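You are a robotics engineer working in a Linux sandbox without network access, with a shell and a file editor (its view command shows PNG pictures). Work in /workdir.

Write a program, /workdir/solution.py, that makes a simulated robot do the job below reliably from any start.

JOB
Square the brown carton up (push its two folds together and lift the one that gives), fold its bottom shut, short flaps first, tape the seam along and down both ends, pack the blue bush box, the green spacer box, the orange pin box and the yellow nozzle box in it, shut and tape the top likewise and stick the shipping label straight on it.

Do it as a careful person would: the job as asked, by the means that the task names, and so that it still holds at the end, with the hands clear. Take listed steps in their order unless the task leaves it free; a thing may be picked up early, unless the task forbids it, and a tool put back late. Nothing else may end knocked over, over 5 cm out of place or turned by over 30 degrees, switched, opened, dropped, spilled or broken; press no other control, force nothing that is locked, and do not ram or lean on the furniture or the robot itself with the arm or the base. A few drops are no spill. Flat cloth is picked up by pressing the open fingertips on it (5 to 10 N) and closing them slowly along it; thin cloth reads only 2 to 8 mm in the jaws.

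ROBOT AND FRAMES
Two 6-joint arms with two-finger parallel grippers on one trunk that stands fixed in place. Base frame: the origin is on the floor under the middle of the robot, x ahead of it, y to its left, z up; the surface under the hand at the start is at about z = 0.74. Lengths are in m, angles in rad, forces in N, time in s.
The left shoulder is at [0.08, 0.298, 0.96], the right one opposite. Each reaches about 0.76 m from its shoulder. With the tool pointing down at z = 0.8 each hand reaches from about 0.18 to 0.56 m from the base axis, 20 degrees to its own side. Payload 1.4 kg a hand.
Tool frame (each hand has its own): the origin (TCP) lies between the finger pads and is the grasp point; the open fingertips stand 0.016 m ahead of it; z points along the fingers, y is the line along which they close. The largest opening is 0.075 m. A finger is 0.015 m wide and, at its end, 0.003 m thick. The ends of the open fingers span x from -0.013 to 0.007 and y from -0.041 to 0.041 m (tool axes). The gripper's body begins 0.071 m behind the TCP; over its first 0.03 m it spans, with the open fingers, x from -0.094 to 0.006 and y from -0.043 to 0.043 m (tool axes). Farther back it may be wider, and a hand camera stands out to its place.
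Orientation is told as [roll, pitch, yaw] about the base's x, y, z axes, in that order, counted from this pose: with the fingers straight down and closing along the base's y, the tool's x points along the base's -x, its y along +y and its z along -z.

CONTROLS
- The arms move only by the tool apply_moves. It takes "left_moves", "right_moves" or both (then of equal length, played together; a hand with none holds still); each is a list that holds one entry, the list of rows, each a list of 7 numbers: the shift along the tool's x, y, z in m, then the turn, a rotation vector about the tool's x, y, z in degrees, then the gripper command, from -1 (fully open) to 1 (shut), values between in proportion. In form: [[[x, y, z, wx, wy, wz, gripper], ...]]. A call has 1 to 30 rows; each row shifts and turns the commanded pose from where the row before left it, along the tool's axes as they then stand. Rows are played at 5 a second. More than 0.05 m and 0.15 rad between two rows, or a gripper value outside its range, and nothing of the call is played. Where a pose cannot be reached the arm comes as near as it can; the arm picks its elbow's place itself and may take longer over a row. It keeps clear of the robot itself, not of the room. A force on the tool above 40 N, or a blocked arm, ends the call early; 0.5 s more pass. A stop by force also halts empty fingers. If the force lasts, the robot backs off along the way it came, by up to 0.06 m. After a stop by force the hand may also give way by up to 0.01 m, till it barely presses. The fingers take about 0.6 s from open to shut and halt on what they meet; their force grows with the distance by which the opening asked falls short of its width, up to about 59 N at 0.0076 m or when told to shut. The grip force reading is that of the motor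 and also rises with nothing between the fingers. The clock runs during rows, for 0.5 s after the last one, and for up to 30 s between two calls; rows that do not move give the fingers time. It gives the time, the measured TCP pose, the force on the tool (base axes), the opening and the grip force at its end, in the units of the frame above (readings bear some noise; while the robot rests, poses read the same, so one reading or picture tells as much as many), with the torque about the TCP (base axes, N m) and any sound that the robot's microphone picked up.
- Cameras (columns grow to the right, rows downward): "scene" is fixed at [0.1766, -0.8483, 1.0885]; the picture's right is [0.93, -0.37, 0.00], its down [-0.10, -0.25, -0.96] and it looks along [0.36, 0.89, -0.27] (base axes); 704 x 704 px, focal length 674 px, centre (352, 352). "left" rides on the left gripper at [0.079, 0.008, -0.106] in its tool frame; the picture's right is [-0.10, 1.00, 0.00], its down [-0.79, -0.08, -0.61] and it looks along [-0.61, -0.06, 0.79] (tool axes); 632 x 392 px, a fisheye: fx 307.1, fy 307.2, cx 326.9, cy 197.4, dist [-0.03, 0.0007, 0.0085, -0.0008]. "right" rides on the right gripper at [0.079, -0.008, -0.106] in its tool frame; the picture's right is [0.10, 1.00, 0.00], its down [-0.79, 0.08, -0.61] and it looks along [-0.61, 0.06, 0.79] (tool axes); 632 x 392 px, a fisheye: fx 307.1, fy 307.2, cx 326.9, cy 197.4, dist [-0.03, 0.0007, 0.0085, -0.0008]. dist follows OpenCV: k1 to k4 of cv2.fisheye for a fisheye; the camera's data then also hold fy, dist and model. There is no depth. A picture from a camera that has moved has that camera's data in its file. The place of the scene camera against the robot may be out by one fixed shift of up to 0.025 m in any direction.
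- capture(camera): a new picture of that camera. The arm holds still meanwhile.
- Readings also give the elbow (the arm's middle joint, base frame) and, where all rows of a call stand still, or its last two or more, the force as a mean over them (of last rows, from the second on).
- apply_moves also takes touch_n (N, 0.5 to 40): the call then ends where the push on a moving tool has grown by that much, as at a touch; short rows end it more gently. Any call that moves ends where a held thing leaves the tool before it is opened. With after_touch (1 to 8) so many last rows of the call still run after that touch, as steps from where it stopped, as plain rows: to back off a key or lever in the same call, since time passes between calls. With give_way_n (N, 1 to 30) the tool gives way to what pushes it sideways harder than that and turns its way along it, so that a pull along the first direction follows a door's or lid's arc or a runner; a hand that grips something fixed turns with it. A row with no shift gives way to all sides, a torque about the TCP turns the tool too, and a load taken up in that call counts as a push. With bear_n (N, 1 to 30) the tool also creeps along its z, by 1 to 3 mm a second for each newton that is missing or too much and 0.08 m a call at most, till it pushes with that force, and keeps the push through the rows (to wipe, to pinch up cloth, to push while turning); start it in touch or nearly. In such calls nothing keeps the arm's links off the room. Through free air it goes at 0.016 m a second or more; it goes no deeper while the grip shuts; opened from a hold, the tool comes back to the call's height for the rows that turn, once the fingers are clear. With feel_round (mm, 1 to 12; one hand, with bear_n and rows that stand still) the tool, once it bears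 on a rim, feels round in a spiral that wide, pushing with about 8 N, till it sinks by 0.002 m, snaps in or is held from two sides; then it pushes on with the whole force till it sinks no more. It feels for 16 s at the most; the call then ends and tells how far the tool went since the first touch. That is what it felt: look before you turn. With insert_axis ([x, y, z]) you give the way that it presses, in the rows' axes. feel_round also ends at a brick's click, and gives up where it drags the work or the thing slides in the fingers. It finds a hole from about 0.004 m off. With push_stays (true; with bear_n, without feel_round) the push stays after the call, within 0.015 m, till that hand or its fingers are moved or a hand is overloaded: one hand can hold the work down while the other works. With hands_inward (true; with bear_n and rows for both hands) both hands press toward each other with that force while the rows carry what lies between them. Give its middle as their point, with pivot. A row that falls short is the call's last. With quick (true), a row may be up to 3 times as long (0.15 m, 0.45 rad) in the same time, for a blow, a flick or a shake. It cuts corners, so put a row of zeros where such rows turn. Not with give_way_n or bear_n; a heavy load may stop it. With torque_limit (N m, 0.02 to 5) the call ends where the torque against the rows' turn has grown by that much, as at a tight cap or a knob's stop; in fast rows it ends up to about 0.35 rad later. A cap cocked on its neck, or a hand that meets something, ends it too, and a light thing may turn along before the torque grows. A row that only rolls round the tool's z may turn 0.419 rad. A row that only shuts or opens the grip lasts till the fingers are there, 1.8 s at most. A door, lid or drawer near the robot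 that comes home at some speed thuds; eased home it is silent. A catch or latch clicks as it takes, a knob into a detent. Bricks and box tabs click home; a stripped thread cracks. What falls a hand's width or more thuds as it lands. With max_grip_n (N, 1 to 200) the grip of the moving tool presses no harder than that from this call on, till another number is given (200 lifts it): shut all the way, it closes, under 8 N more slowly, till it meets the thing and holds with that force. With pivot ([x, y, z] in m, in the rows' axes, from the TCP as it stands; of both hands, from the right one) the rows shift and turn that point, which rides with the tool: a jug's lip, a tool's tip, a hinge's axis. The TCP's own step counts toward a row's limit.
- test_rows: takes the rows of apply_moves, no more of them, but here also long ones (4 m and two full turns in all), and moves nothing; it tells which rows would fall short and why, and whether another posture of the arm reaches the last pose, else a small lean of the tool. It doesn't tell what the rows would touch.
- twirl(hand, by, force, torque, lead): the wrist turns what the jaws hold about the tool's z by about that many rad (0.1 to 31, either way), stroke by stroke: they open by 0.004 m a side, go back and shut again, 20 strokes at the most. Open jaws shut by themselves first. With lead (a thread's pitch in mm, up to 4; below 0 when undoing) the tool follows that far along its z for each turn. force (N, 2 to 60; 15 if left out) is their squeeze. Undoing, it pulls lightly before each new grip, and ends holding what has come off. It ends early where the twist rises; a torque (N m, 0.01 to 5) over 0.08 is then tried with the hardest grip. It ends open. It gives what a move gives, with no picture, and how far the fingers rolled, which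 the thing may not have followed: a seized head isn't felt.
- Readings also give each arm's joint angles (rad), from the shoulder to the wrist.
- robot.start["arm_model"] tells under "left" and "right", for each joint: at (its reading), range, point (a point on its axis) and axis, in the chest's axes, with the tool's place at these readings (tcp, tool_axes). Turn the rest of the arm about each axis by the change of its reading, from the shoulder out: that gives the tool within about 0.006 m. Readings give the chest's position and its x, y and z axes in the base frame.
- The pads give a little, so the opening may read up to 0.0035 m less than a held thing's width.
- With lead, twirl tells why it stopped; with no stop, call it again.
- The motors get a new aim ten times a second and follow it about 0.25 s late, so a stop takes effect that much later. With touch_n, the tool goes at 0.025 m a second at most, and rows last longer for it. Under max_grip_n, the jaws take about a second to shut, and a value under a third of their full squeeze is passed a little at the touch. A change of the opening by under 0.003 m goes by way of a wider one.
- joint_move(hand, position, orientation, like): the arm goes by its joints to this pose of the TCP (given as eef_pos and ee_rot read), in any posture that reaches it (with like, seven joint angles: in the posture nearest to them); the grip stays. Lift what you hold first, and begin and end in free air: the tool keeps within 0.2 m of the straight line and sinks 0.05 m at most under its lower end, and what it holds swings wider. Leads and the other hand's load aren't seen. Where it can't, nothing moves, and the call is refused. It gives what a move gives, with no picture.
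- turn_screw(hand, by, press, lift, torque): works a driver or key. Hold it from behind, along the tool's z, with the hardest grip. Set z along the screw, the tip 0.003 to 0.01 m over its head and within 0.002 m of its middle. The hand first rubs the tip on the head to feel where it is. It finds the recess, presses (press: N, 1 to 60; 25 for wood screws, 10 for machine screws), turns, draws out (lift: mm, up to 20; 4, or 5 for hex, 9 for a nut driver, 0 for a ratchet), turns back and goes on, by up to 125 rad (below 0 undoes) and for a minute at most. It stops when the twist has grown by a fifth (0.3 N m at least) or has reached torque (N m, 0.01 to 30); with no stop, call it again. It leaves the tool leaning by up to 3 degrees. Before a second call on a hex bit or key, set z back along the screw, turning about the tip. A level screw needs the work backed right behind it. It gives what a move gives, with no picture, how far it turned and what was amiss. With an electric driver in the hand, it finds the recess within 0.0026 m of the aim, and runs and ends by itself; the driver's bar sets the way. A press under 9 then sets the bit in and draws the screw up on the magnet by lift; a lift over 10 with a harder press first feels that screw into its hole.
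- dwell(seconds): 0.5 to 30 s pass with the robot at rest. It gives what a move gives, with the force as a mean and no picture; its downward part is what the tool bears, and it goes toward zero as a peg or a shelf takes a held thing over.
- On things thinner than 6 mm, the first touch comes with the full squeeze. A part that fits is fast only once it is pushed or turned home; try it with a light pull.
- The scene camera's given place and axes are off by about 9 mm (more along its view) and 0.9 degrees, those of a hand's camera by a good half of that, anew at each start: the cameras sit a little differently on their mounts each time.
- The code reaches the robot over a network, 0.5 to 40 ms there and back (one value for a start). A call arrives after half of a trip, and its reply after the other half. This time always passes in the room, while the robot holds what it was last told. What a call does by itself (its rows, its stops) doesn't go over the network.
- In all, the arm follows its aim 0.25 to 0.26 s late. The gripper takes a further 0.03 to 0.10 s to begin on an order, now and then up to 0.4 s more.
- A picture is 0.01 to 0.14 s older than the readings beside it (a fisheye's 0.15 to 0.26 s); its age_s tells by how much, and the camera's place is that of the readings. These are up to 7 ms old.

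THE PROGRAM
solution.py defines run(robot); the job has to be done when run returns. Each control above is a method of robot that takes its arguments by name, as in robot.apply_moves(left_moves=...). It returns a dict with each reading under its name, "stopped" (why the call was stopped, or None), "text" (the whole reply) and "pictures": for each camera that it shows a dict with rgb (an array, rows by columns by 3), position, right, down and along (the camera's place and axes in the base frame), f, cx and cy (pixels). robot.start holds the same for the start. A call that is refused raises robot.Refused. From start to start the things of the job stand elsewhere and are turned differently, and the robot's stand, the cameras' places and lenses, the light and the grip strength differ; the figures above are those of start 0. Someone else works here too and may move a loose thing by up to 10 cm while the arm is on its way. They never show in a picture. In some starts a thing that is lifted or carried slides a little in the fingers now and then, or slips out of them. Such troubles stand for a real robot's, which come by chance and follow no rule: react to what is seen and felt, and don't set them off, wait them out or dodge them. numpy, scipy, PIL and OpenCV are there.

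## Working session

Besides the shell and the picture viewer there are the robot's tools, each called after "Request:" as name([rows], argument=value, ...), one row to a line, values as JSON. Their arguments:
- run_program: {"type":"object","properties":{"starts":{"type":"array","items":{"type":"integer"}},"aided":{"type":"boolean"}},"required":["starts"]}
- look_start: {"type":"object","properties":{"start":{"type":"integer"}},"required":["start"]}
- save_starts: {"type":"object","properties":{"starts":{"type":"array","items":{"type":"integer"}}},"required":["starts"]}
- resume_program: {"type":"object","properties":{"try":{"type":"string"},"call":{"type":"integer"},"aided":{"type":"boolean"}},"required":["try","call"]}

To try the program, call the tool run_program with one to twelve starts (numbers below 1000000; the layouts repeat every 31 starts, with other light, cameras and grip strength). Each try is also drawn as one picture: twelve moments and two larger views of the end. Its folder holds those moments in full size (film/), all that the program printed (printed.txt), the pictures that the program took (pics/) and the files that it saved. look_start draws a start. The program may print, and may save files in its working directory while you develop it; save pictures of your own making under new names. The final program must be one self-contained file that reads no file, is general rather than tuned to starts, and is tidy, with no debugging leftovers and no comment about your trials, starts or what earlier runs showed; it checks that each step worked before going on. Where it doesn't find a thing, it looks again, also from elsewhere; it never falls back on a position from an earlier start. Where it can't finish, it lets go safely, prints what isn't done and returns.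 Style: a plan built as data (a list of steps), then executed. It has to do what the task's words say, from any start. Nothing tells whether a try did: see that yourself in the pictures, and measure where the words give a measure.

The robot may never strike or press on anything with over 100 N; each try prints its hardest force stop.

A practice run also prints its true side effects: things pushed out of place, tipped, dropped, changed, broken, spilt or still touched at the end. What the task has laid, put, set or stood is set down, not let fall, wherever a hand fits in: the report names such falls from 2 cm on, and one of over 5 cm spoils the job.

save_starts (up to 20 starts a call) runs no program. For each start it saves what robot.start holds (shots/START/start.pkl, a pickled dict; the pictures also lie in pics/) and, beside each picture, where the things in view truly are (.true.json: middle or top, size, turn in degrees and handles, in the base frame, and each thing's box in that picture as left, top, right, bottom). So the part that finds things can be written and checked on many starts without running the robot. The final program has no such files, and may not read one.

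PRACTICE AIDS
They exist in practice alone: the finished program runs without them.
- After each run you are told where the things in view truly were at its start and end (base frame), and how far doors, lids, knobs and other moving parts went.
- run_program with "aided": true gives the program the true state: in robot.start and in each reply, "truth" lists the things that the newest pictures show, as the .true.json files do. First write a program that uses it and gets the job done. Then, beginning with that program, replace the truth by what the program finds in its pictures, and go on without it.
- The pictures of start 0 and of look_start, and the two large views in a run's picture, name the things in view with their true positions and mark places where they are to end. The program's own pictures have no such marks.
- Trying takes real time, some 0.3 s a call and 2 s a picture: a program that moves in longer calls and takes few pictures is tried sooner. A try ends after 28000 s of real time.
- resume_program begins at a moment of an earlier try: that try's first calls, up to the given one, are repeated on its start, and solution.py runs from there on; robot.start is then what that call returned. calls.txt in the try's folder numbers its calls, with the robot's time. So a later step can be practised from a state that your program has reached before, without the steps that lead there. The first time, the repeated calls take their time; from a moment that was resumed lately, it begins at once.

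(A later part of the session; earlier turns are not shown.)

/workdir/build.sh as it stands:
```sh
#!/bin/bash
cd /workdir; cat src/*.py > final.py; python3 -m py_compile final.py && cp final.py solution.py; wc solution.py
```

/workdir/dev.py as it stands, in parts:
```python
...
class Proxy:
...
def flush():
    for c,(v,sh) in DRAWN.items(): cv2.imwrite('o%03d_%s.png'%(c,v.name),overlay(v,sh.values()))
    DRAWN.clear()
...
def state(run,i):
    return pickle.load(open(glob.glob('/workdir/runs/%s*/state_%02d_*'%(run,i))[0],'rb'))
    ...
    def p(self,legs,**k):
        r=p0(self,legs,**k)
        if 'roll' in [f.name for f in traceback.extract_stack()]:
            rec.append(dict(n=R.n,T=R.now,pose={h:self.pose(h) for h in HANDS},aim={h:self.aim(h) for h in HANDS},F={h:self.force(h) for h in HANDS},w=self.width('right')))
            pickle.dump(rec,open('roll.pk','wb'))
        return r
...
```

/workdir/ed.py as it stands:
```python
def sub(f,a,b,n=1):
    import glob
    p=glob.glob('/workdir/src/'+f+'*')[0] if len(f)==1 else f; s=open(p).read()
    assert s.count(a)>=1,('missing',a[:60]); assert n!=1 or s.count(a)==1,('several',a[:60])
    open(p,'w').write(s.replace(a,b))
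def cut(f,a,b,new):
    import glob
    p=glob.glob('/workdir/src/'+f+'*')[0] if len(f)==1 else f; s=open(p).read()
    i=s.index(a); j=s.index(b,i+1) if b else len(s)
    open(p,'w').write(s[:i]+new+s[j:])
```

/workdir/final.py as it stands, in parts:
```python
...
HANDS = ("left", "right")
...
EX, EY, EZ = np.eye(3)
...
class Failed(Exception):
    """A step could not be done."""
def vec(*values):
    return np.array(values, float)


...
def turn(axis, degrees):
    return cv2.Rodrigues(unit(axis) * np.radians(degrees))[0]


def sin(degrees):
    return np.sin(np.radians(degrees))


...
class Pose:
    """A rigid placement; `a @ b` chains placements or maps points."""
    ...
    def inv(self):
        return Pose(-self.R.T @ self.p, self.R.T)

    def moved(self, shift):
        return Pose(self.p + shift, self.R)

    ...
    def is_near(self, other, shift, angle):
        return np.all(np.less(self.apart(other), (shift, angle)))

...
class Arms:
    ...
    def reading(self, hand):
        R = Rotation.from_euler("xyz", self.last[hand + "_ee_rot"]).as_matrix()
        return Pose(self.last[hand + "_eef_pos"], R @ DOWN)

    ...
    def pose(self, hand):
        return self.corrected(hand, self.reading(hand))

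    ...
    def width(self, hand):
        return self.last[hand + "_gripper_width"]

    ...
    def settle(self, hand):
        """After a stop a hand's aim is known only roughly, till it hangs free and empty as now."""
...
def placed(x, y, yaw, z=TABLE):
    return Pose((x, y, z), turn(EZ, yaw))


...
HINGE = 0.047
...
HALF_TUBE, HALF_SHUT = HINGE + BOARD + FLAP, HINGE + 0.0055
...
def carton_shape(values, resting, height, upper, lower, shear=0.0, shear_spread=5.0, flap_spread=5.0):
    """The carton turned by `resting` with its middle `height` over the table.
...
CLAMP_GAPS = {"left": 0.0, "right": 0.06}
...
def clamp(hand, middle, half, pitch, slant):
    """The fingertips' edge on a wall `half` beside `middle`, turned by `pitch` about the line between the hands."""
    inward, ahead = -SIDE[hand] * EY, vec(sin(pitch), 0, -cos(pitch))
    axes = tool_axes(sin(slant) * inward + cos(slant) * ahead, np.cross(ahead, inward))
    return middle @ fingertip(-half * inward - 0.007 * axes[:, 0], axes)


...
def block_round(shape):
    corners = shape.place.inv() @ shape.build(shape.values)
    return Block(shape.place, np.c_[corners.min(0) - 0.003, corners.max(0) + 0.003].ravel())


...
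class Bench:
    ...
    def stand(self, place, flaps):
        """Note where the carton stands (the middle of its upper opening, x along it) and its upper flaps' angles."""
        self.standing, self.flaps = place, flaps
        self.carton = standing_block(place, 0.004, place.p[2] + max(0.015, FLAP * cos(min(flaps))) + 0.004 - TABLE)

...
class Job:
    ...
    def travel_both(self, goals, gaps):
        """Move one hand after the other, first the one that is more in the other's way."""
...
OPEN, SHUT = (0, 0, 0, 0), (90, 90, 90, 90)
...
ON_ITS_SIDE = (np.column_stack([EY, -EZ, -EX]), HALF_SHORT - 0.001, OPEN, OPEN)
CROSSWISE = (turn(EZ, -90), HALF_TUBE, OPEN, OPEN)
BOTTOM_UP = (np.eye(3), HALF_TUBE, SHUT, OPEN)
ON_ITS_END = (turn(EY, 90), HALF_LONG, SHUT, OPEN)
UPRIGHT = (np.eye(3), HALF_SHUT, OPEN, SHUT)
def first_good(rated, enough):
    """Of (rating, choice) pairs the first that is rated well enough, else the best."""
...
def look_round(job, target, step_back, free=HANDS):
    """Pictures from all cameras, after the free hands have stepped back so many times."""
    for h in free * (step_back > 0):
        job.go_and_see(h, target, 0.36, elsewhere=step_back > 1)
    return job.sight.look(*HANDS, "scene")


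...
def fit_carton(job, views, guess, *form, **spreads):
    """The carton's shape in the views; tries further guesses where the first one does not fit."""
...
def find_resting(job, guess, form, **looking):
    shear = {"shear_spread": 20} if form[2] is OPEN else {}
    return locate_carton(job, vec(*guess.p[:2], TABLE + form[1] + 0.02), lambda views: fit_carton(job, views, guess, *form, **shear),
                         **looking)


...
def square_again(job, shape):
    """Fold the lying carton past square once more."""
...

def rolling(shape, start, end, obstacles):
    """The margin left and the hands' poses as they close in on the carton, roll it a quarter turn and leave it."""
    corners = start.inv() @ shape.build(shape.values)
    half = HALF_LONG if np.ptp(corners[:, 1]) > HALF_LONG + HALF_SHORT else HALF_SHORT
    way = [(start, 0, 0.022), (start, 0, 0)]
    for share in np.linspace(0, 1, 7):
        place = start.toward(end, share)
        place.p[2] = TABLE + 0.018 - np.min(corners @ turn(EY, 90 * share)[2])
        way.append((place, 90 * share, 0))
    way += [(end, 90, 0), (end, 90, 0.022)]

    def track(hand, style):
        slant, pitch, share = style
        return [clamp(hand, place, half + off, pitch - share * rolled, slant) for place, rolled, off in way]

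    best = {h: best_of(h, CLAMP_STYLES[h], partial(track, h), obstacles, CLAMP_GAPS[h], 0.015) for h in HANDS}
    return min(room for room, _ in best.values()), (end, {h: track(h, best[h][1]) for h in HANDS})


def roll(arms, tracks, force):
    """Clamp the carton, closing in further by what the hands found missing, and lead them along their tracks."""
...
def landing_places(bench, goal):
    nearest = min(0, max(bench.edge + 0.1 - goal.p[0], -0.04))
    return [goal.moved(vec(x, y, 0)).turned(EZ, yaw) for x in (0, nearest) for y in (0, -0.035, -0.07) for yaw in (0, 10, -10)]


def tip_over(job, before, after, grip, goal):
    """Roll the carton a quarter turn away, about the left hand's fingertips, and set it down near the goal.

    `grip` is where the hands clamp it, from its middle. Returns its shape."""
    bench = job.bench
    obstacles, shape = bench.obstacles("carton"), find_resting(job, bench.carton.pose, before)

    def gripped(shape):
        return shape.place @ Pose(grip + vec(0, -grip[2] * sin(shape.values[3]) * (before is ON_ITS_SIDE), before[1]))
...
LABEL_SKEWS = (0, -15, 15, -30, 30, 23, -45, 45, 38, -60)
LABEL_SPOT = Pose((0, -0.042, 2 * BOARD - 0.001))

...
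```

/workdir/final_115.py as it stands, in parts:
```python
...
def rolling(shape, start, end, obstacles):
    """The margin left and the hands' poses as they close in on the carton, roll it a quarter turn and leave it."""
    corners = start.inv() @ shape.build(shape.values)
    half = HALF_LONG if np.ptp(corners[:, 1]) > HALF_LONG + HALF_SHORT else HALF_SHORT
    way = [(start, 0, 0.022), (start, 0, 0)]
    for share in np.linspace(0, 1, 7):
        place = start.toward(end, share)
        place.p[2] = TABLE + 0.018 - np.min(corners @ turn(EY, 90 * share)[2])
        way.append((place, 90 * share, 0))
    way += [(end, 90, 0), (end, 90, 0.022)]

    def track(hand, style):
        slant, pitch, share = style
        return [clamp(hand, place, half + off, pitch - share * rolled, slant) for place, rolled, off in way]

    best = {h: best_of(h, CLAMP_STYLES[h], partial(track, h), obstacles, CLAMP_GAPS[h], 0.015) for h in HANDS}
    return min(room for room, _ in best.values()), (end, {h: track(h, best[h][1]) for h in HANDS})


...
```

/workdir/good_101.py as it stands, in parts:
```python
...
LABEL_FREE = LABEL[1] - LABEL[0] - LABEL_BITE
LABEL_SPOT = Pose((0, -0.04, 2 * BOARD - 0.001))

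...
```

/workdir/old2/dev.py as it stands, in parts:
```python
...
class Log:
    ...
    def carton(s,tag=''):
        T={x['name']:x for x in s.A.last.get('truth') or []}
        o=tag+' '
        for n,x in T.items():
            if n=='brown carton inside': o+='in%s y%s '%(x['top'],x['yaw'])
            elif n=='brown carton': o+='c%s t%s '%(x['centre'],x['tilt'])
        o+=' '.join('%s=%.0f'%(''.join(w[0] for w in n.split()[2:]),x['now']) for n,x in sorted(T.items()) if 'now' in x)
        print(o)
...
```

```bash
cd /workdir && cat > e.py <<'E'
from ed import *
sub('i','''def rolling(shape, start, end, obstacles):''','''def rolling(shape, start, end, obstacles, steeper):''')
sub('i','''        slant, pitch, share = style
        return [clamp(hand, place, half + off, pitch - share * rolled, slant) for place, rolled, off in way]
''','''        slant, pitch, share = style
        return [clamp(hand, place, half + off, pitch - share * rolled, slant - steeper * (hand == "left")) for place, rolled, off in way]
''')
cut('i','def tip_over(',None,'''def tip_over(job, before, after, grips, goal):
    """Roll the carton a quarter turn away, about the left hand's fingertips, and set it down near the goal.

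    The hands clamp it at the first of `grips`, told from its middle, where they have room. Returns its shape."""
    bench = job.bench
    obstacles, shape = bench.obstacles("carton"), find_resting(job, bench.carton.pose, before)

    def gripped(grip):
        return shape.place @ Pose(grip + vec(0, -grip[2] * sin(shape.values[3]) * (before is ON_ITS_SIDE), before[1]))

    def planned(steeper, grip):
        ends = (place @ Pose(turn(EY, 90) @ grip + after[1] * EZ) for place in landing_places(bench, goal))
        room, way = first_good((rolling(shape, gripped(grip), end, obstacles, steeper) for end in ends), 0.011)
        return room, (grip, gripped(grip), *way)

    for attempt in range(6):
        if shape and before is ON_ITS_SIDE and shape.values[3] > 7:
            shape = square_again(job, shape)
        if not shape:
            break
        grip, start, end, tracks = first_good((planned(steeper, grip) for steeper in (0, 6, 11) for grip in grips), 0.006)[1]
        job.travel_both({h: tracks[h][0] for h in HANDS}, CLAMP_GAPS)
        shape = find_resting(job, shape.place, before)
        if shape and start.is_near(gripped(grip), 0.01, 0.05):
            force = min(8 + attempt, 11) if before is ON_ITS_SIDE else 12
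            roll(job.arms, {h: [gripped(grip) @ start.inv() @ pose if i < 3 else pose for i, pose in enumerate(tracks[h])]
                            for h in HANDS}, force)
            place = end @ Pose(-turn(EY, 90) @ grip - after[1] * EZ)
            bench.carton = block_round(carton_shape((*place.p[:2], place.yaw), *after))
            views = look_round(job, end.p, 1)
            fits = [fit_carton(job, views, place, *form, shear_spread=20) for form in (after, before)]
            turned = fits[0].agreement > fits[1].agreement
            shape = find_resting(job, place, after if turned else before, views=views)
            if shape and turned:
                return shape
    raise Failed("the carton cannot be turned")


def stand_bottom_up(job):
    bench = job.bench
    goal = placed(bench.work.p[0] + 0.01, (bench.carton.pose.p[1] + bench.work.p[1]) / 2, -12)
    shape = tip_over(job, ON_ITS_SIDE, CROSSWISE, (0.02 * EZ, vec(-0.005, 0, 0.033), vec(-0.01, 0, 0.043)), goal)
    bench.stand(shape.place.turned(EZ, -90).moved((HALF_TUBE + HINGE) * EZ), OPEN)


def turn_over(job):
    """Roll the carton onto its far end, and on from there onto its taped bottom."""
    bench, (x, y, _) = job.bench, job.bench.work.p
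    tip_over(job, BOTTOM_UP, ON_ITS_END, [0.005 * EZ], placed(x + 0.025, y, -22))
    shape = tip_over(job, ON_ITS_END, UPRIGHT, [-0.025 * EX], placed(x, y, -25))
    bench.bottom_down = True
    bench.stand(shape.place.moved((HALF_SHUT + HINGE) * EZ), OPEN)
''')
sub('m','LABEL_SPOT = Pose((0, -0.042,','LABEL_SPOT = Pose((0, -0.038,')
E
python3 e.py; diff -r src src_114 | head -5; cat > t6.py <<'E'
from dev import *
from multiprocessing import Pool
def f(run):
    job,i,n,T=state(run,7); B=job.bench; o=[]; x,y,_=B.work.p
    for before,after,g,at,goal in ((BOTTOM_UP,ON_ITS_END,.005*EZ,(*B.carton.pose.p[:2],B.carton.pose.yaw),placed(x+.025,y,-22)),(ON_ITS_END,UPRIGHT,-.025*EX,(x+.025,y,-22),placed(x,y,-25))):
      sh=carton_shape(at,*before); o.append([])
      for st in (0,6,11):
        start=sh.place@Pose(g+vec(0,0,before[1]))
        o[-1].append(round(1000*first_good((rolling(sh,start,p@Pose(turn(EY,90)@g+after[1]*EZ),B.obstacles('carton'),st) for p in landing_places(B,goal)),.011)[0]))
        if o[-1][-1]>=6: break
    return run,o
runs=[d[5:] for d in sorted(glob.glob('runs/114_*'))]
with Pool(os.cpu_count()) as p:
    for r in p.map(f,runs): print(r)
E
time timeout 100 python3 t6.py; cat > solution.py <<'E'
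import sys; sys.path.insert(0,'/workdir')
import dev
from dev import *
def run(robot):
    R=dev.R=Proxy(robot)
    job,i,R.n,T=state('116_start1013',3); job.arms.robot=R; job.arms.last=robot.start; R.job=job
    A=job.arms; A.unsure=set(HANDS); A.sent={h:A.reading(h) for h in HANDS}; A.gap={h:A.width(h) for h in HANDS}
    for h in HANDS: A.settle(h)
    try: stand_bottom_up(job)
    except Failed as e: print(e)
    flush()
E
```

```text
diff -r src/i_carton.py src_114/i_carton.py
240c240
< def rolling(shape, start, end, obstacles, steeper):
---
> def rolling(shape, start, end, obstacles):
('114_start1006', [[15], [12]])
('114_start177', [[9], [-8, 9]])
('114_start2000', [[17], [12]])
('114_start2001', [[10], [-6, 4, 12]])
('114_start2005', [[13], [-2, 7]])
('114_start2007', [[25], [12]])
('114_start2008', [[7], [-6, 6]])
('114_start2009', [[19], [12]])
('114_start2010', [[-6, 12], [-8, 4, 6]])
('114_start2011', [[11], [12]])
('114_start2012', [[25], [12]])
('114_start2014', [[11], [12]])
real	0m30.517s
user	0m50.414s
sys	0m0.133s
```

Request:
resume_program(try="115_start1013", call=77, aided=true)

```text
start 1013: the program ran to its end; ended at 196 s after 20 calls; force stops 0; side effects: none; picture: runs/118_start1013/film.png
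truly, at the start (base frame, m): brown carton middle [0.4, -0.145, 0.742], turned -90.0 degrees; blue bush box middle [0.305, 0.043, 0.759], turned -76.0 degrees; brown carton inside top [0.355, -0.145, 0.828], turned -90.0 degrees; green spacer box middle [0.255, 0.235, 0.757], turned -19.0 degrees; orange pin box middle [0.463, 0.059, 0.755], turned 89.0 degrees; yellow nozzle box middle [0.406, 0.18, 0.758], turned -146.0 degrees; shipping label middle [0.57, 0.105, 0.815], turned -90.0 degrees; brown carton left bottom flap middle [0.31, -0.11, 0.749], turned to 0.0 degrees (shut 90.0, open 0.0); brown carton front bottom flap middle [0.306, -0.145, 0.742], turned to 0.0 degrees (shut 90.0, open 0.0); brown carton left wall middle [0.4, -0.11, 0.749], turned to 2.0 degrees (shut 90.0, open 0.0); brown carton back bottom flap middle [0.306, -0.315, 0.752], turned to 0.0 degrees (shut 90.0, open 0.0); notes bin middle [0.47, 0.315, 0.802], turned -90.0 degrees; brown carton back wall middle [0.4, -0.315, 0.752], turned to 178.0 degrees (shut 90.0, open 0.0); brown carton left top flap middle [0.49, -0.11, 0.749], turned to 0.0 degrees (shut 90.0, open 0.0); brown carton right bottom flap middle [0.31, -0.35, 0.745], turned to -0.0 degrees (shut 90.0, open 0.0); brown carton front top flap middle [0.494, -0.145, 0.742], turned to 0.0 degrees (shut 90.0, open 0.0)
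truly, at the end (base frame, m): brown carton middle [0.336, -0.128, 0.876], turned -103.0 degrees; blue bush box middle [0.307, 0.161, 0.759], turned -66.0 degrees; green spacer box middle [0.255, 0.235, 0.757], turned -19.0 degrees; orange pin box middle [0.463, 0.059, 0.755], turned 89.0 degrees; yellow nozzle box middle [0.406, 0.18, 0.758], turned -146.0 degrees; shipping label middle [0.57, 0.105, 0.815], turned -90.0 degrees; brown carton left bottom flap middle [0.447, -0.03, 0.966], turned to 0.0 degrees (shut 90.0, open 0.0); brown carton front bottom flap middle [0.336, -0.128, 0.97], turned to 0.3 degrees (shut 90.0, open 0.0); brown carton right bottom flap middle [0.393, -0.267, 0.966], turned to 0.1 degrees (shut 90.0, open 0.0); brown carton left wall middle [0.447, -0.03, 0.876], turned to 89.2 degrees (shut 90.0, open 0.0); brown carton back bottom flap middle [0.505, -0.169, 0.97], turned to 0.0 degrees (shut 90.0, open 0.0); brown carton right wall middle [0.394, -0.267, 0.876], turned to 89.2 degrees (shut 90.0, open 0.0); brown carton left top flap middle [0.447, -0.03, 0.787], turned to 0.0 degrees (shut 90.0, open 0.0); label feeder middle [0.596, 0.105, 0.777], turned -90.0 degrees; brown carton back wall middle [0.505, -0.169, 0.876], turned to 90.8 degrees (shut 90.0, open 0.0); brown carton front top flap middle [0.336, -0.128, 0.783], turned to 0.9 degrees (shut 90.0, open 0.0)
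truly, parts that move: brown carton left bottom flap turns from 90 (shut) to 0 (open) degrees: 0 at the start, 0 to 0 on the way, 0 at the end; brown carton front bottom flap turns from 90 (shut) to 0 (open) degrees: 0 at the start, 0 to 0.3 on the way, 0.3 at the end; brown carton left wall turns from 90 (shut) to 0 (open) degrees: 2 at the start, 2 to 89.2 on the way, 89.2 at the end; brown carton back bottom flap turns from 90 (shut) to 0 (open) degrees: 0 at the start, 0 to 0 on the way, 0 at the end; brown carton back wall turns from 90 (shut) to 0 (open) degrees: 178 at the start, 90.8 to 178 on the way, 90.8 at the end; brown carton left top flap turns from 90 (shut) to 0 (open) degrees: 0 at the start, 0 to 0 on the way, 0 at the end; brown carton right bottom flap turns from 90 (shut) to 0 (open) degrees: -0 at the start, -0 to 0.1 on the way, 0.1 at the end; brown carton front top flap turns from 90 (shut) to 0 (open) degrees: 0 at the start, 0 to 0.9 on the way, 0.9 at the end
```

```bash
cd /workdir && for d in runs/109_* runs/108_*; do echo $d $(grep -o "values\[:5\] \* ([^)]*)" $d/src.txt) $(grep -A400 "^== 16" $d/log.txt | grep "fit white" | awk 'NF>8' | awk '{a=$(NF-1); if(a>=b){b=a;l=$0}} END{print l}'); done; python3 - <<'E'
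import numpy as np
y=np.array([5,8,4,6,7,-2,-10,6,-1,3,-6,-4,0,4,-6,-6,7,4,-5,0]);o=np.array([44,55,51,49,53,42,46,51,45,45,39,36,47,50,36,37,52,47,46,40])
p=np.polyfit(y,o,1);print(p,o.std(),(o-np.polyval(p,y)).std())
E
```

```text
runs/109_start1006 values[:5] __pycache__ anch.pk b1.py b2.py b3.py b4.py b5.py b6.py b7.py benches.pk build.sh camerr.pk dev.py drop_exp.py e.py ed.py ends.png ends.py final.py final_115.py fl.sh g.py good_101.py good_107.py gs.py gs2.py gs3.py gs4.py gs5.py gs6.py h.py ins.py it.py k1.py lay.png lay.py lay2.py layouts.pk lf.sh lg.sh lg2.py lg3.py lg4.py m.png m1.png m2.png matches.pk mont.py mv.py o1.txt o2.txt old old2 p1.py p2.py p3.py p4.py p5.py p6.py p7.py parked.pk ph.sh pics rows.pk runs s1.py s2.py s3.py s4.py shots sim.py solution.py src src_102 src_103 src_106 src_107 src_110 src_114 start0 t.py t1.py t2.py t3.py t4.py t5.py t6.py te.py te2.py tr.py tz.py v.sh z.png (1, 0, 1, 0, 0) fit white [4 5] [0.226, -0.001, 3.069, 40.504] a0.73 n72
runs/109_start1009 values[:5] __pycache__ anch.pk b1.py b2.py b3.py b4.py b5.py b6.py b7.py benches.pk build.sh camerr.pk dev.py drop_exp.py e.py ed.py ends.png ends.py final.py final_115.py fl.sh g.py good_101.py good_107.py gs.py gs2.py gs3.py gs4.py gs5.py gs6.py h.py ins.py it.py k1.py lay.png lay.py lay2.py layouts.pk lf.sh lg.sh lg2.py lg3.py lg4.py m.png m1.png m2.png matches.pk mont.py mv.py o1.txt o2.txt old old2 p1.py p2.py p3.py p4.py p5.py p6.py p7.py parked.pk ph.sh pics rows.pk runs s1.py s2.py s3.py s4.py shots sim.py solution.py src src_102 src_103 src_106 src_107 src_110 src_114 start0 t.py t1.py t2.py t3.py t4.py t5.py t6.py te.py te2.py tr.py tz.py v.sh z.png (1, 0, 1, 0, 0) fit white [0 1] [0.009, -0.004, 1.515, 40.613] a0.85 n77
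runs/109_start1040 values[:5] __pycache__ anch.pk b1.py b2.py b3.py b4.py b5.py b6.py b7.py benches.pk build.sh camerr.pk dev.py drop_exp.py e.py ed.py ends.png ends.py final.py final_115.py fl.sh g.py good_101.py good_107.py gs.py gs2.py gs3.py gs4.py gs5.py gs6.py h.py ins.py it.py k1.py lay.png lay.py lay2.py layouts.pk lf.sh lg.sh lg2.py lg3.py lg4.py m.png m1.png m2.png matches.pk mont.py mv.py o1.txt o2.txt old old2 p1.py p2.py p3.py p4.py p5.py p6.py p7.py parked.pk ph.sh pics rows.pk runs s1.py s2.py s3.py s4.py shots sim.py solution.py src src_102 src_103 src_106 src_107 src_110 src_114 start0 t.py t1.py t2.py t3.py t4.py t5.py t6.py te.py te2.py tr.py tz.py v.sh z.png (1, 0, 1, 0, 0) fit white [-1 5] [0.923, -0.003, 1.897, 42.002] a0.83 n79
runs/109_start177 values[:5] __pycache__ anch.pk b1.py b2.py b3.py b4.py b5.py b6.py b7.py benches.pk build.sh camerr.pk dev.py drop_exp.py e.py ed.py ends.png ends.py final.py final_115.py fl.sh g.py good_101.py good_107.py gs.py gs2.py gs3.py gs4.py gs5.py gs6.py h.py ins.py it.py k1.py lay.png lay.py lay2.py layouts.pk lf.sh lg.sh lg2.py lg3.py lg4.py m.png m1.png m2.png matches.pk mont.py mv.py o1.txt o2.txt old old2 p1.py p2.py p3.py p4.py p5.py p6.py p7.py parked.pk ph.sh pics rows.pk runs s1.py s2.py s3.py s4.py shots sim.py solution.py src src_102 src_103 src_106 src_107 src_110 src_114 start0 t.py t1.py t2.py t3.py t4.py t5.py t6.py te.py te2.py tr.py tz.py v.sh z.png (1, 0, 1, 0, 0) fit white [2 4] [0.476, -0.002, 2.627, 40.049] a0.78 n71
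runs/109_start182 values[:5] __pycache__ anch.pk b1.py b2.py b3.py b4.py b5.py b6.py b7.py benches.pk build.sh camerr.pk dev.py drop_exp.py e.py ed.py ends.png ends.py final.py final_115.py fl.sh g.py good_101.py good_107.py gs.py gs2.py gs3.py gs4.py gs5.py gs6.py h.py ins.py it.py k1.py lay.png lay.py lay2.py layouts.pk lf.sh lg.sh lg2.py lg3.py lg4.py m.png m1.png m2.png matches.pk mont.py mv.py o1.txt o2.txt old old2 p1.py p2.py p3.py p4.py p5.py p6.py p7.py parked.pk ph.sh pics rows.pk runs s1.py s2.py s3.py s4.py shots sim.py solution.py src src_102 src_103 src_106 src_107 src_110 src_114 start0 t.py t1.py t2.py t3.py t4.py t5.py t6.py te.py te2.py tr.py tz.py v.sh z.png (1, 0, 1, 0, 0) fit white [5 2] [-0.166, -0.007, 1.083, 40.341] a0.83 n64
runs/109_start185 values[:5] __pycache__ anch.pk b1.py b2.py b3.py b4.py b5.py b6.py b7.py benches.pk build.sh camerr.pk dev.py drop_exp.py e.py ed.py ends.png ends.py final.py final_115.py fl.sh g.py good_101.py good_107.py gs.py gs2.py gs3.py gs4.py gs5.py gs6.py h.py ins.py it.py k1.py lay.png lay.py lay2.py layouts.pk lf.sh lg.sh lg2.py lg3.py lg4.py m.png m1.png m2.png matches.pk mont.py mv.py o1.txt o2.txt old old2 p1.py p2.py p3.py p4.py p5.py p6.py p7.py parked.pk ph.sh pics rows.pk runs s1.py s2.py s3.py s4.py shots sim.py solution.py src src_102 src_103 src_106 src_107 src_110 src_114 start0 t.py t1.py t2.py t3.py t4.py t5.py t6.py te.py te2.py tr.py tz.py v.sh z.png (1, 0, 1, 0, 0) fit white [-1 -7] [-0.515, -0.004, 1.154, 40.571] a0.76 n73
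runs/108_start1002 values[:5] __pycache__ anch.pk b1.py b2.py b3.py b4.py b5.py b6.py b7.py benches.pk build.sh camerr.pk dev.py drop_exp.py e.py ed.py ends.png ends.py final.py final_115.py fl.sh g.py good_101.py good_107.py gs.py gs2.py gs3.py gs4.py gs5.py gs6.py h.py ins.py it.py k1.py lay.png lay.py lay2.py layouts.pk lf.sh lg.sh lg2.py lg3.py lg4.py m.png m1.png m2.png matches.pk mont.py mv.py o1.txt o2.txt old old2 p1.py p2.py p3.py p4.py p5.py p6.py p7.py parked.pk ph.sh pics rows.pk runs s1.py s2.py s3.py s4.py shots sim.py solution.py src src_102 src_103 src_106 src_107 src_110 src_114 start0 t.py t1.py t2.py t3.py t4.py t5.py t6.py te.py te2.py tr.py tz.py v.sh z.png (1, 0, 1, 0, 0) fit white [-1 -5] [-0.041, -0.006, 2.692, 39.045] a0.85 n75
runs/108_start1006 values[:5] __pycache__ anch.pk b1.py b2.py b3.py b4.py b5.py b6.py b7.py benches.pk build.sh camerr.pk dev.py drop_exp.py e.py ed.py ends.png ends.py final.py final_115.py fl.sh g.py good_101.py good_107.py gs.py gs2.py gs3.py gs4.py gs5.py gs6.py h.py ins.py it.py k1.py lay.png lay.py lay2.py layouts.pk lf.sh lg.sh lg2.py lg3.py lg4.py m.png m1.png m2.png matches.pk mont.py mv.py o1.txt o2.txt old old2 p1.py p2.py p3.py p4.py p5.py p6.py p7.py parked.pk ph.sh pics rows.pk runs s1.py s2.py s3.py s4.py shots sim.py solution.py src src_102 src_103 src_106 src_107 src_110 src_114 start0 t.py t1.py t2.py t3.py t4.py t5.py t6.py te.py te2.py tr.py tz.py v.sh z.png (1, 0, 1, 0, 0) fit white [7 -1] [0.599, -0.001, 3.212, 40.491] a0.74 n75
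runs/108_start1009 values[:5] __pycache__ anch.pk b1.py b2.py b3.py b4.py b5.py b6.py b7.py benches.pk build.sh camerr.pk dev.py drop_exp.py e.py ed.py ends.png ends.py final.py final_115.py fl.sh g.py good_101.py good_107.py gs.py gs2.py gs3.py gs4.py gs5.py gs6.py h.py ins.py it.py k1.py lay.png lay.py lay2.py layouts.pk lf.sh lg.sh lg2.py lg3.py lg4.py m.png m1.png m2.png matches.pk mont.py mv.py o1.txt o2.txt old old2 p1.py p2.py p3.py p4.py p5.py p6.py p7.py parked.pk ph.sh pics rows.pk runs s1.py s2.py s3.py s4.py shots sim.py solution.py src src_102 src_103 src_106 src_107 src_110 src_114 start0 t.py t1.py t2.py t3.py t4.py t5.py t6.py te.py te2.py tr.py tz.py v.sh z.png (1, 0, 1, 0, 0) fit white [-2 4] [0.065, -0.003, 0.943, 42.196] a0.89 n71
runs/108_start1040 values[:5] __pycache__ anch.pk b1.py b2.py b3.py b4.py b5.py b6.py b7.py benches.pk build.sh camerr.pk dev.py drop_exp.py e.py ed.py ends.png ends.py final.py final_115.py fl.sh g.py good_101.py good_107.py gs.py gs2.py gs3.py gs4.py gs5.py gs6.py h.py ins.py it.py k1.py lay.png lay.py lay2.py layouts.pk lf.sh lg.sh lg2.py lg3.py lg4.py m.png m1.png m2.png matches.pk mont.py mv.py o1.txt o2.txt old old2 p1.py p2.py p3.py p4.py p5.py p6.py p7.py parked.pk ph.sh pics rows.pk runs s1.py s2.py s3.py s4.py shots sim.py solution.py src src_102 src_103 src_106 src_107 src_110 src_114 start0 t.py t1.py t2.py t3.py t4.py t5.py t6.py te.py te2.py tr.py tz.py v.sh z.png (1, 0, 1, 0, 0) fit white [0 8] [-0.033, -0.004, 1.508, 42.289] a0.86 n78
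[ 0.80203499 44.98857551] 5.598883817333594 3.650997672652264
```

```bash
cd /workdir && cat > e.py <<'E'
from ed import *
sub('m','LABEL_SPOT = Pose((0, -0.038,','LABEL_SPOT = Pose((0, -0.04,')
sub('m','(1, 0, 1, 0, 0)','(1, 0.8, 1, 0, 0)')
sub('i','for steeper in (0, 6, 11) for grip in grips), 0.006)','for steeper in (0, 4, 7) for grip in grips), 0.005)')
sub('i','''roll it a quarter turn and leave it."""''','''roll it a quarter turn and leave it.

    The left hand stands `steeper` than usual by so many degrees."""''')
E
python3 e.py && ./build.sh && awk 'length>140' solution.py | wc -l && python3 -c "import solution" && diff final_115.py solution.py | grep -c '^>' && cp solution.py final_119.py && cp -r src src_119
```

```text
  2596  16114 128038 solution.py
0
21
```

Request:
run_program(starts=[1024,1025,1026,1027,1028,1029,1030,1031,1032,1033,1034,1035])

```text
start 1024: the program ran to its end; ended at 959 s after 624 calls; force stops 0; side effects: none; picture: runs/119_start1024/film.png
truly, at the start (base frame, m): brown carton middle [0.4, -0.095, 0.742], turned -90.0 degrees; blue bush box middle [0.31, 0.274, 0.759], turned 6.0 degrees; brown carton inside top [0.355, -0.095, 0.828], turned -90.0 degrees; green spacer box middle [0.295, 0.195, 0.757], turned -87.0 degrees; orange pin box middle [0.35, 0.132, 0.755], turned 84.0 degrees; yellow nozzle box middle [0.468, 0.174, 0.758], turned -122.0 degrees; shipping label middle [0.57, 0.155, 0.815], turned -90.0 degrees; brown carton left bottom flap middle [0.31, -0.06, 0.749], turned to 0.0 degrees (shut 90.0, open 0.0); brown carton front bottom flap middle [0.306, -0.095, 0.742], turned to 0.0 degrees (shut 90.0, open 0.0); brown carton left wall middle [0.4, -0.06, 0.749], turned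 to 2.0 degrees (shut 90.0, open 0.0); brown carton left top flap middle [0.49, -0.06, 0.749], turned to 0.0 degrees (shut 90.0, open 0.0); brown carton back bottom flap middle [0.306, -0.265, 0.752], turned to 0.0 degrees (shut 90.0, open 0.0); brown carton front top flap middle [0.494, -0.095, 0.742], turned to 0.0 degrees (shut 90.0, open 0.0); brown carton back wall middle [0.4, -0.265, 0.752], turned to 178.0 degrees (shut 90.0, open 0.0); brown carton right bottom flap middle [0.31, -0.3, 0.745], turned to -0.0 degrees (shut 90.0, open 0.0); notes bin middle [0.47, 0.365, 0.802], turned -90.0 degrees
truly, at the end (base frame, m): brown carton middle [0.385, -0.205, 0.792], turned 154.0 degrees; shipping label middle [0.408, -0.161, 0.845], turned -117.0 degrees; brown carton front top flap middle [0.404, -0.166, 0.843], turned to 90.2 degrees (shut 90.0, open 0.0); brown carton right top flap middle [0.351, -0.091, 0.836], turned to 94.8 degrees (shut 90.0, open 0.0); notes bin middle [0.47, 0.365, 0.802], turned -90.0 degrees; brown carton left top flap middle [0.492, -0.161, 0.839], turned to 89.9 degrees (shut 90.0, open 0.0); brown carton back top flap middle [0.439, -0.085, 0.843], turned to 90.1 degrees (shut 90.0, open 0.0); brown carton right wall middle [0.312, -0.073, 0.792], turned to 88.5 degrees (shut 90.0, open 0.0); brown carton front bottom flap middle [0.404, -0.166, 0.742], turned to 90.0 degrees (shut 90.0, open 0.0); red tape gun middle [0.422, -0.51, 0.769], turned 10.0 degrees; brown carton left wall middle [0.531, -0.179, 0.792], turned to 88.5 degrees (shut 90.0, open 0.0); brown carton back wall middle [0.457, -0.047, 0.792], turned to 91.5 degrees (shut 90.0, open 0.0); label feeder middle [0.596, 0.155, 0.777], turned -90.0 degrees
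truly, parts that move: brown carton left bottom flap turns from 90 (shut) to 0 (open) degrees: 0 at the start, 0 to 162.8 on the way, 89.7 at the end; brown carton front bottom flap turns from 90 (shut) to 0 (open) degrees: 0 at the start, -2.5 to 90.3 on the way, 90 at the end; brown carton left wall turns from 90 (shut) to 0 (open) degrees: 2 at the start, 2 to 135 on the way, 88.5 at the end; brown carton left top flap turns from 90 (shut) to 0 (open) degrees: 0 at the start, 0 to 101.2 on the way, 89.9 at the end; brown carton back bottom flap turns from 90 (shut) to 0 (open) degrees: 0 at the start, -1.5 to 90.3 on the way, 90 at the end; brown carton front top flap turns from 90 (shut) to 0 (open) degrees: 0 at the start, -1.6 to 90.3 on the way, 90.2 at the end; brown carton back wall turns from 90 (shut) to 0 (open) degrees: 178 at the start, 45 to 178 on the way, 91.5 at the end; brown carton right bottom flap turns from 90 (shut) to 0 (open) degrees: -0 at the start, -0.1 to 104.2 on the way, 89.7 at the end
Done.

start 1025: the program ran to its end; ended at 973 s after 635 calls; force stops 0; side effects: none; picture: runs/119_start1025/film.png
truly, at the start (base frame, m): brown carton middle [0.45, -0.045, 0.742], turned -90.0 degrees; blue bush box middle [0.345, 0.155, 0.759], turned -93.0 degrees; brown carton inside top [0.405, -0.045, 0.828], turned -90.0 degrees; green spacer box middle [0.303, 0.332, 0.757], turned 97.0 degrees; orange pin box middle [0.439, 0.13, 0.755], turned 138.0 degrees; yellow nozzle box middle [0.51, 0.269, 0.758], turned 64.0 degrees; shipping label middle [0.62, 0.205, 0.815], turned -90.0 degrees; brown carton left bottom flap middle [0.36, -0.01, 0.749], turned to 0.0 degrees (shut 90.0, open 0.0); brown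 carton front bottom flap middle [0.356, -0.045, 0.742], turned to 0.0 degrees (shut 90.0, open 0.0); brown carton left wall middle [0.45, -0.01, 0.749], turned to 2.0 degrees (shut 90.0, open 0.0); brown carton back bottom flap middle [0.356, -0.215, 0.752], turned to 0.0 degrees (shut 90.0, open 0.0); brown carton right bottom flap middle [0.36, -0.25, 0.745], turned to -0.0 degrees (shut 90.0, open 0.0); brown carton back wall middle [0.45, -0.215, 0.752], turned to 178.0 degrees (shut 90.0, open 0.0); brown carton left top flap middle [0.54, -0.01, 0.749], turned to 0.0 degrees (shut 90.0, open 0.0); brown carton front top flap middle [0.544, -0.045, 0.742], turned to 0.0 degrees (shut 90.0, open 0.0); brown carton right wall middle [0.45, -0.25, 0.745], turned to 2.0 degrees (shut 90.0, open 0.0)
truly, at the end (base frame, m): brown carton middle [0.375, -0.197, 0.792], turned 152.0 degrees; shipping label middle [0.396, -0.153, 0.845], turned -118.0 degrees; brown carton front top flap middle [0.395, -0.159, 0.843], turned to 90.2 degrees (shut 90.0, open 0.0); brown carton right top flap middle [0.344, -0.081, 0.835], turned to 95.5 degrees (shut 90.0, open 0.0); brown carton left top flap middle [0.482, -0.156, 0.839], turned to 89.9 degrees (shut 90.0, open 0.0); brown carton back top flap middle [0.431, -0.079, 0.843], turned to 90.1 degrees (shut 90.0, open 0.0); brown carton front bottom flap middle [0.395, -0.159, 0.742], turned to 90.0 degrees (shut 90.0, open 0.0); brown carton right wall middle [0.305, -0.062, 0.792], turned to 88.4 degrees (shut 90.0, open 0.0); notes bin middle [0.52, 0.415, 0.802], turned -90.0 degrees; red tape gun middle [0.481, -0.463, 0.769], turned 10.0 degrees; brown carton left wall middle [0.521, -0.175, 0.792], turned to 88.4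 degrees (shut 90.0, open 0.0); brown carton back wall middle [0.451, -0.041, 0.792], turned to 91.6 degrees (shut 90.0, open 0.0); small parcel tape roll middle [0.4, -0.66, 0.764], turned -90.0 degrees
truly, parts that move: brown carton left bottom flap turns from 90 (shut) to 0 (open) degrees: 0 at the start, 0 to 161 on the way, 89.7 at the end; brown carton front bottom flap turns from 90 (shut) to 0 (open) degrees: 0 at the start, -0.5 to 90.3 on the way, 90 at the end; brown carton left wall turns from 90 (shut) to 0 (open) degrees: 2 at the start, 2 to 135 on the way, 88.4 at the end; brown carton back bottom flap turns from 90 (shut) to 0 (open) degrees: 0 at the start, 0 to 90.3 on the way, 90 at the end; brown carton right bottom flap turns from 90 (shut) to 0 (open) degrees: -0 at the start, -0 to 104.8 on the way, 89.7 at the end; brown carton back wall turns from 90 (shut) to 0 (open) degrees: 178 at the start, 45 to 178 on the way, 91.6 at the end; brown carton left top flap turns from 90 (shut) to 0 (open) degrees: 0 at the start, -4.4 to 100.8 on the way, 89.9 at the end; brown carton front top flap turns from 90 (shut) to 0 (open) degrees: 0 at the start, -1.7 to 90.3 on the way, 90.2 at the end
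Done.

start 1026: the program ran to its end; ended at 971 s after 628 calls; force stops 0; side effects: none; picture: runs/119_start1026/film.png
truly, at the start (base frame, m): brown carton middle [0.5, -0.045, 0.742], turned -90.0 degrees; blue bush box middle [0.539, 0.154, 0.759], turned 175.0 degrees; brown carton inside top [0.455, -0.045, 0.828], turned -90.0 degrees; green spacer box middle [0.392, 0.314, 0.757], turned -42.0 degrees; orange pin box middle [0.714, 0.098, 0.755], turned 75.0 degrees; yellow nozzle box middle [0.558, 0.26, 0.758], turned -22.0 degrees; shipping label middle [0.67, 0.205, 0.815], turned -90.0 degrees; brown carton left bottom flap middle [0.41, -0.01, 0.749], turned to 0.0 degrees (shut 90.0, open 0.0); brown carton front bottom flap middle [0.406, -0.045, 0.742], turned to 0.0 degrees (shut 90.0, open 0.0); brown carton back bottom flap middle [0.406, -0.215, 0.752], turned to 0.0 degrees (shut 90.0, open 0.0); brown carton left wall middle [0.5, -0.01, 0.749], turned to 2.0 degrees (shut 90.0, open 0.0); brown carton right bottom flap middle [0.41, -0.25, 0.745], turned to -0.0 degrees (shut 90.0, open 0.0); brown carton back wall middle [0.5, -0.215, 0.752], turned to 178.0 degrees (shut 90.0, open 0.0); brown carton right wall middle [0.5, -0.25, 0.745], turned to 2.0 degrees (shut 90.0, open 0.0); brown carton left top flap middle [0.59, -0.01, 0.749], turned to 0.0 degrees (shut 90.0, open 0.0); brown carton front top flap middle [0.594, -0.045, 0.742], turned to 0.0 degrees (shut 90.0, open 0.0)
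truly, at the end (base frame, m): brown carton middle [0.378, -0.197, 0.792], turned 151.0 degrees; shipping label middle [0.399, -0.155, 0.845], turned -122.0 degrees; brown carton front top flap middle [0.4, -0.159, 0.843], turned to 90.2 degrees (shut 90.0, open 0.0); brown carton right top flap middle [0.352, -0.082, 0.836], turned to 94.5 degrees (shut 90.0, open 0.0); brown carton left top flap middle [0.49, -0.16, 0.839], turned to 89.9 degrees (shut 90.0, open 0.0); brown carton back top flap middle [0.442, -0.083, 0.843], turned to 90.1 degrees (shut 90.0, open 0.0); brown carton front bottom flap middle [0.4, -0.159, 0.742], turned to 90.0 degrees (shut 90.0, open 0.0); brown carton right wall middle [0.315, -0.061, 0.792], turned to 89.9 degrees (shut 90.0, open 0.0); brown carton left wall middle [0.527, -0.181, 0.792], turned to 89.9 degrees (shut 90.0, open 0.0); notes bin middle [0.57, 0.415, 0.802], turned -90.0 degrees; red tape gun middle [0.522, -0.462, 0.769], turned 11.0 degrees; brown carton back wall middle [0.464, -0.045, 0.792], turned to 90.1 degrees (shut 90.0, open 0.0)
truly, parts that move: brown carton left bottom flap turns from 90 (shut) to 0 (open) degrees: 0 at the start, 0 to 157.9 on the way, 89.7 at the end; brown carton front bottom flap turns from 90 (shut) to 0 (open) degrees: 0 at the start, -1.5 to 90.3 on the way, 90 at the end; brown carton back bottom flap turns from 90 (shut) to 0 (open) degrees: 0 at the start, -0.2 to 90.3 on the way, 90 at the end; brown carton left wall turns from 90 (shut) to 0 (open) degrees: 2 at the start, 2 to 135 on the way, 89.9 at the end; brown carton right bottom flap turns from 90 (shut) to 0 (open) degrees: -0 at the start, -0 to 99.5 on the way, 89.7 at the end; brown carton back wall turns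 from 90 (shut) to 0 (open) degrees: 178 at the start, 45 to 178 on the way, 90.1 at the end; brown carton right wall turns from 90 (shut) to 0 (open) degrees: 2 at the start, 2 to 135 on the way, 89.9 at the end; brown carton left top flap turns from 90 (shut) to 0 (open) degrees: 0 at the start, -0.6 to 99.5 on the way, 89.9 at the end
Done.

start 1027: the program ran to its end; ended at 986 s after 631 calls; force stops 0; side effects: none; picture: runs/119_start1027/film.png
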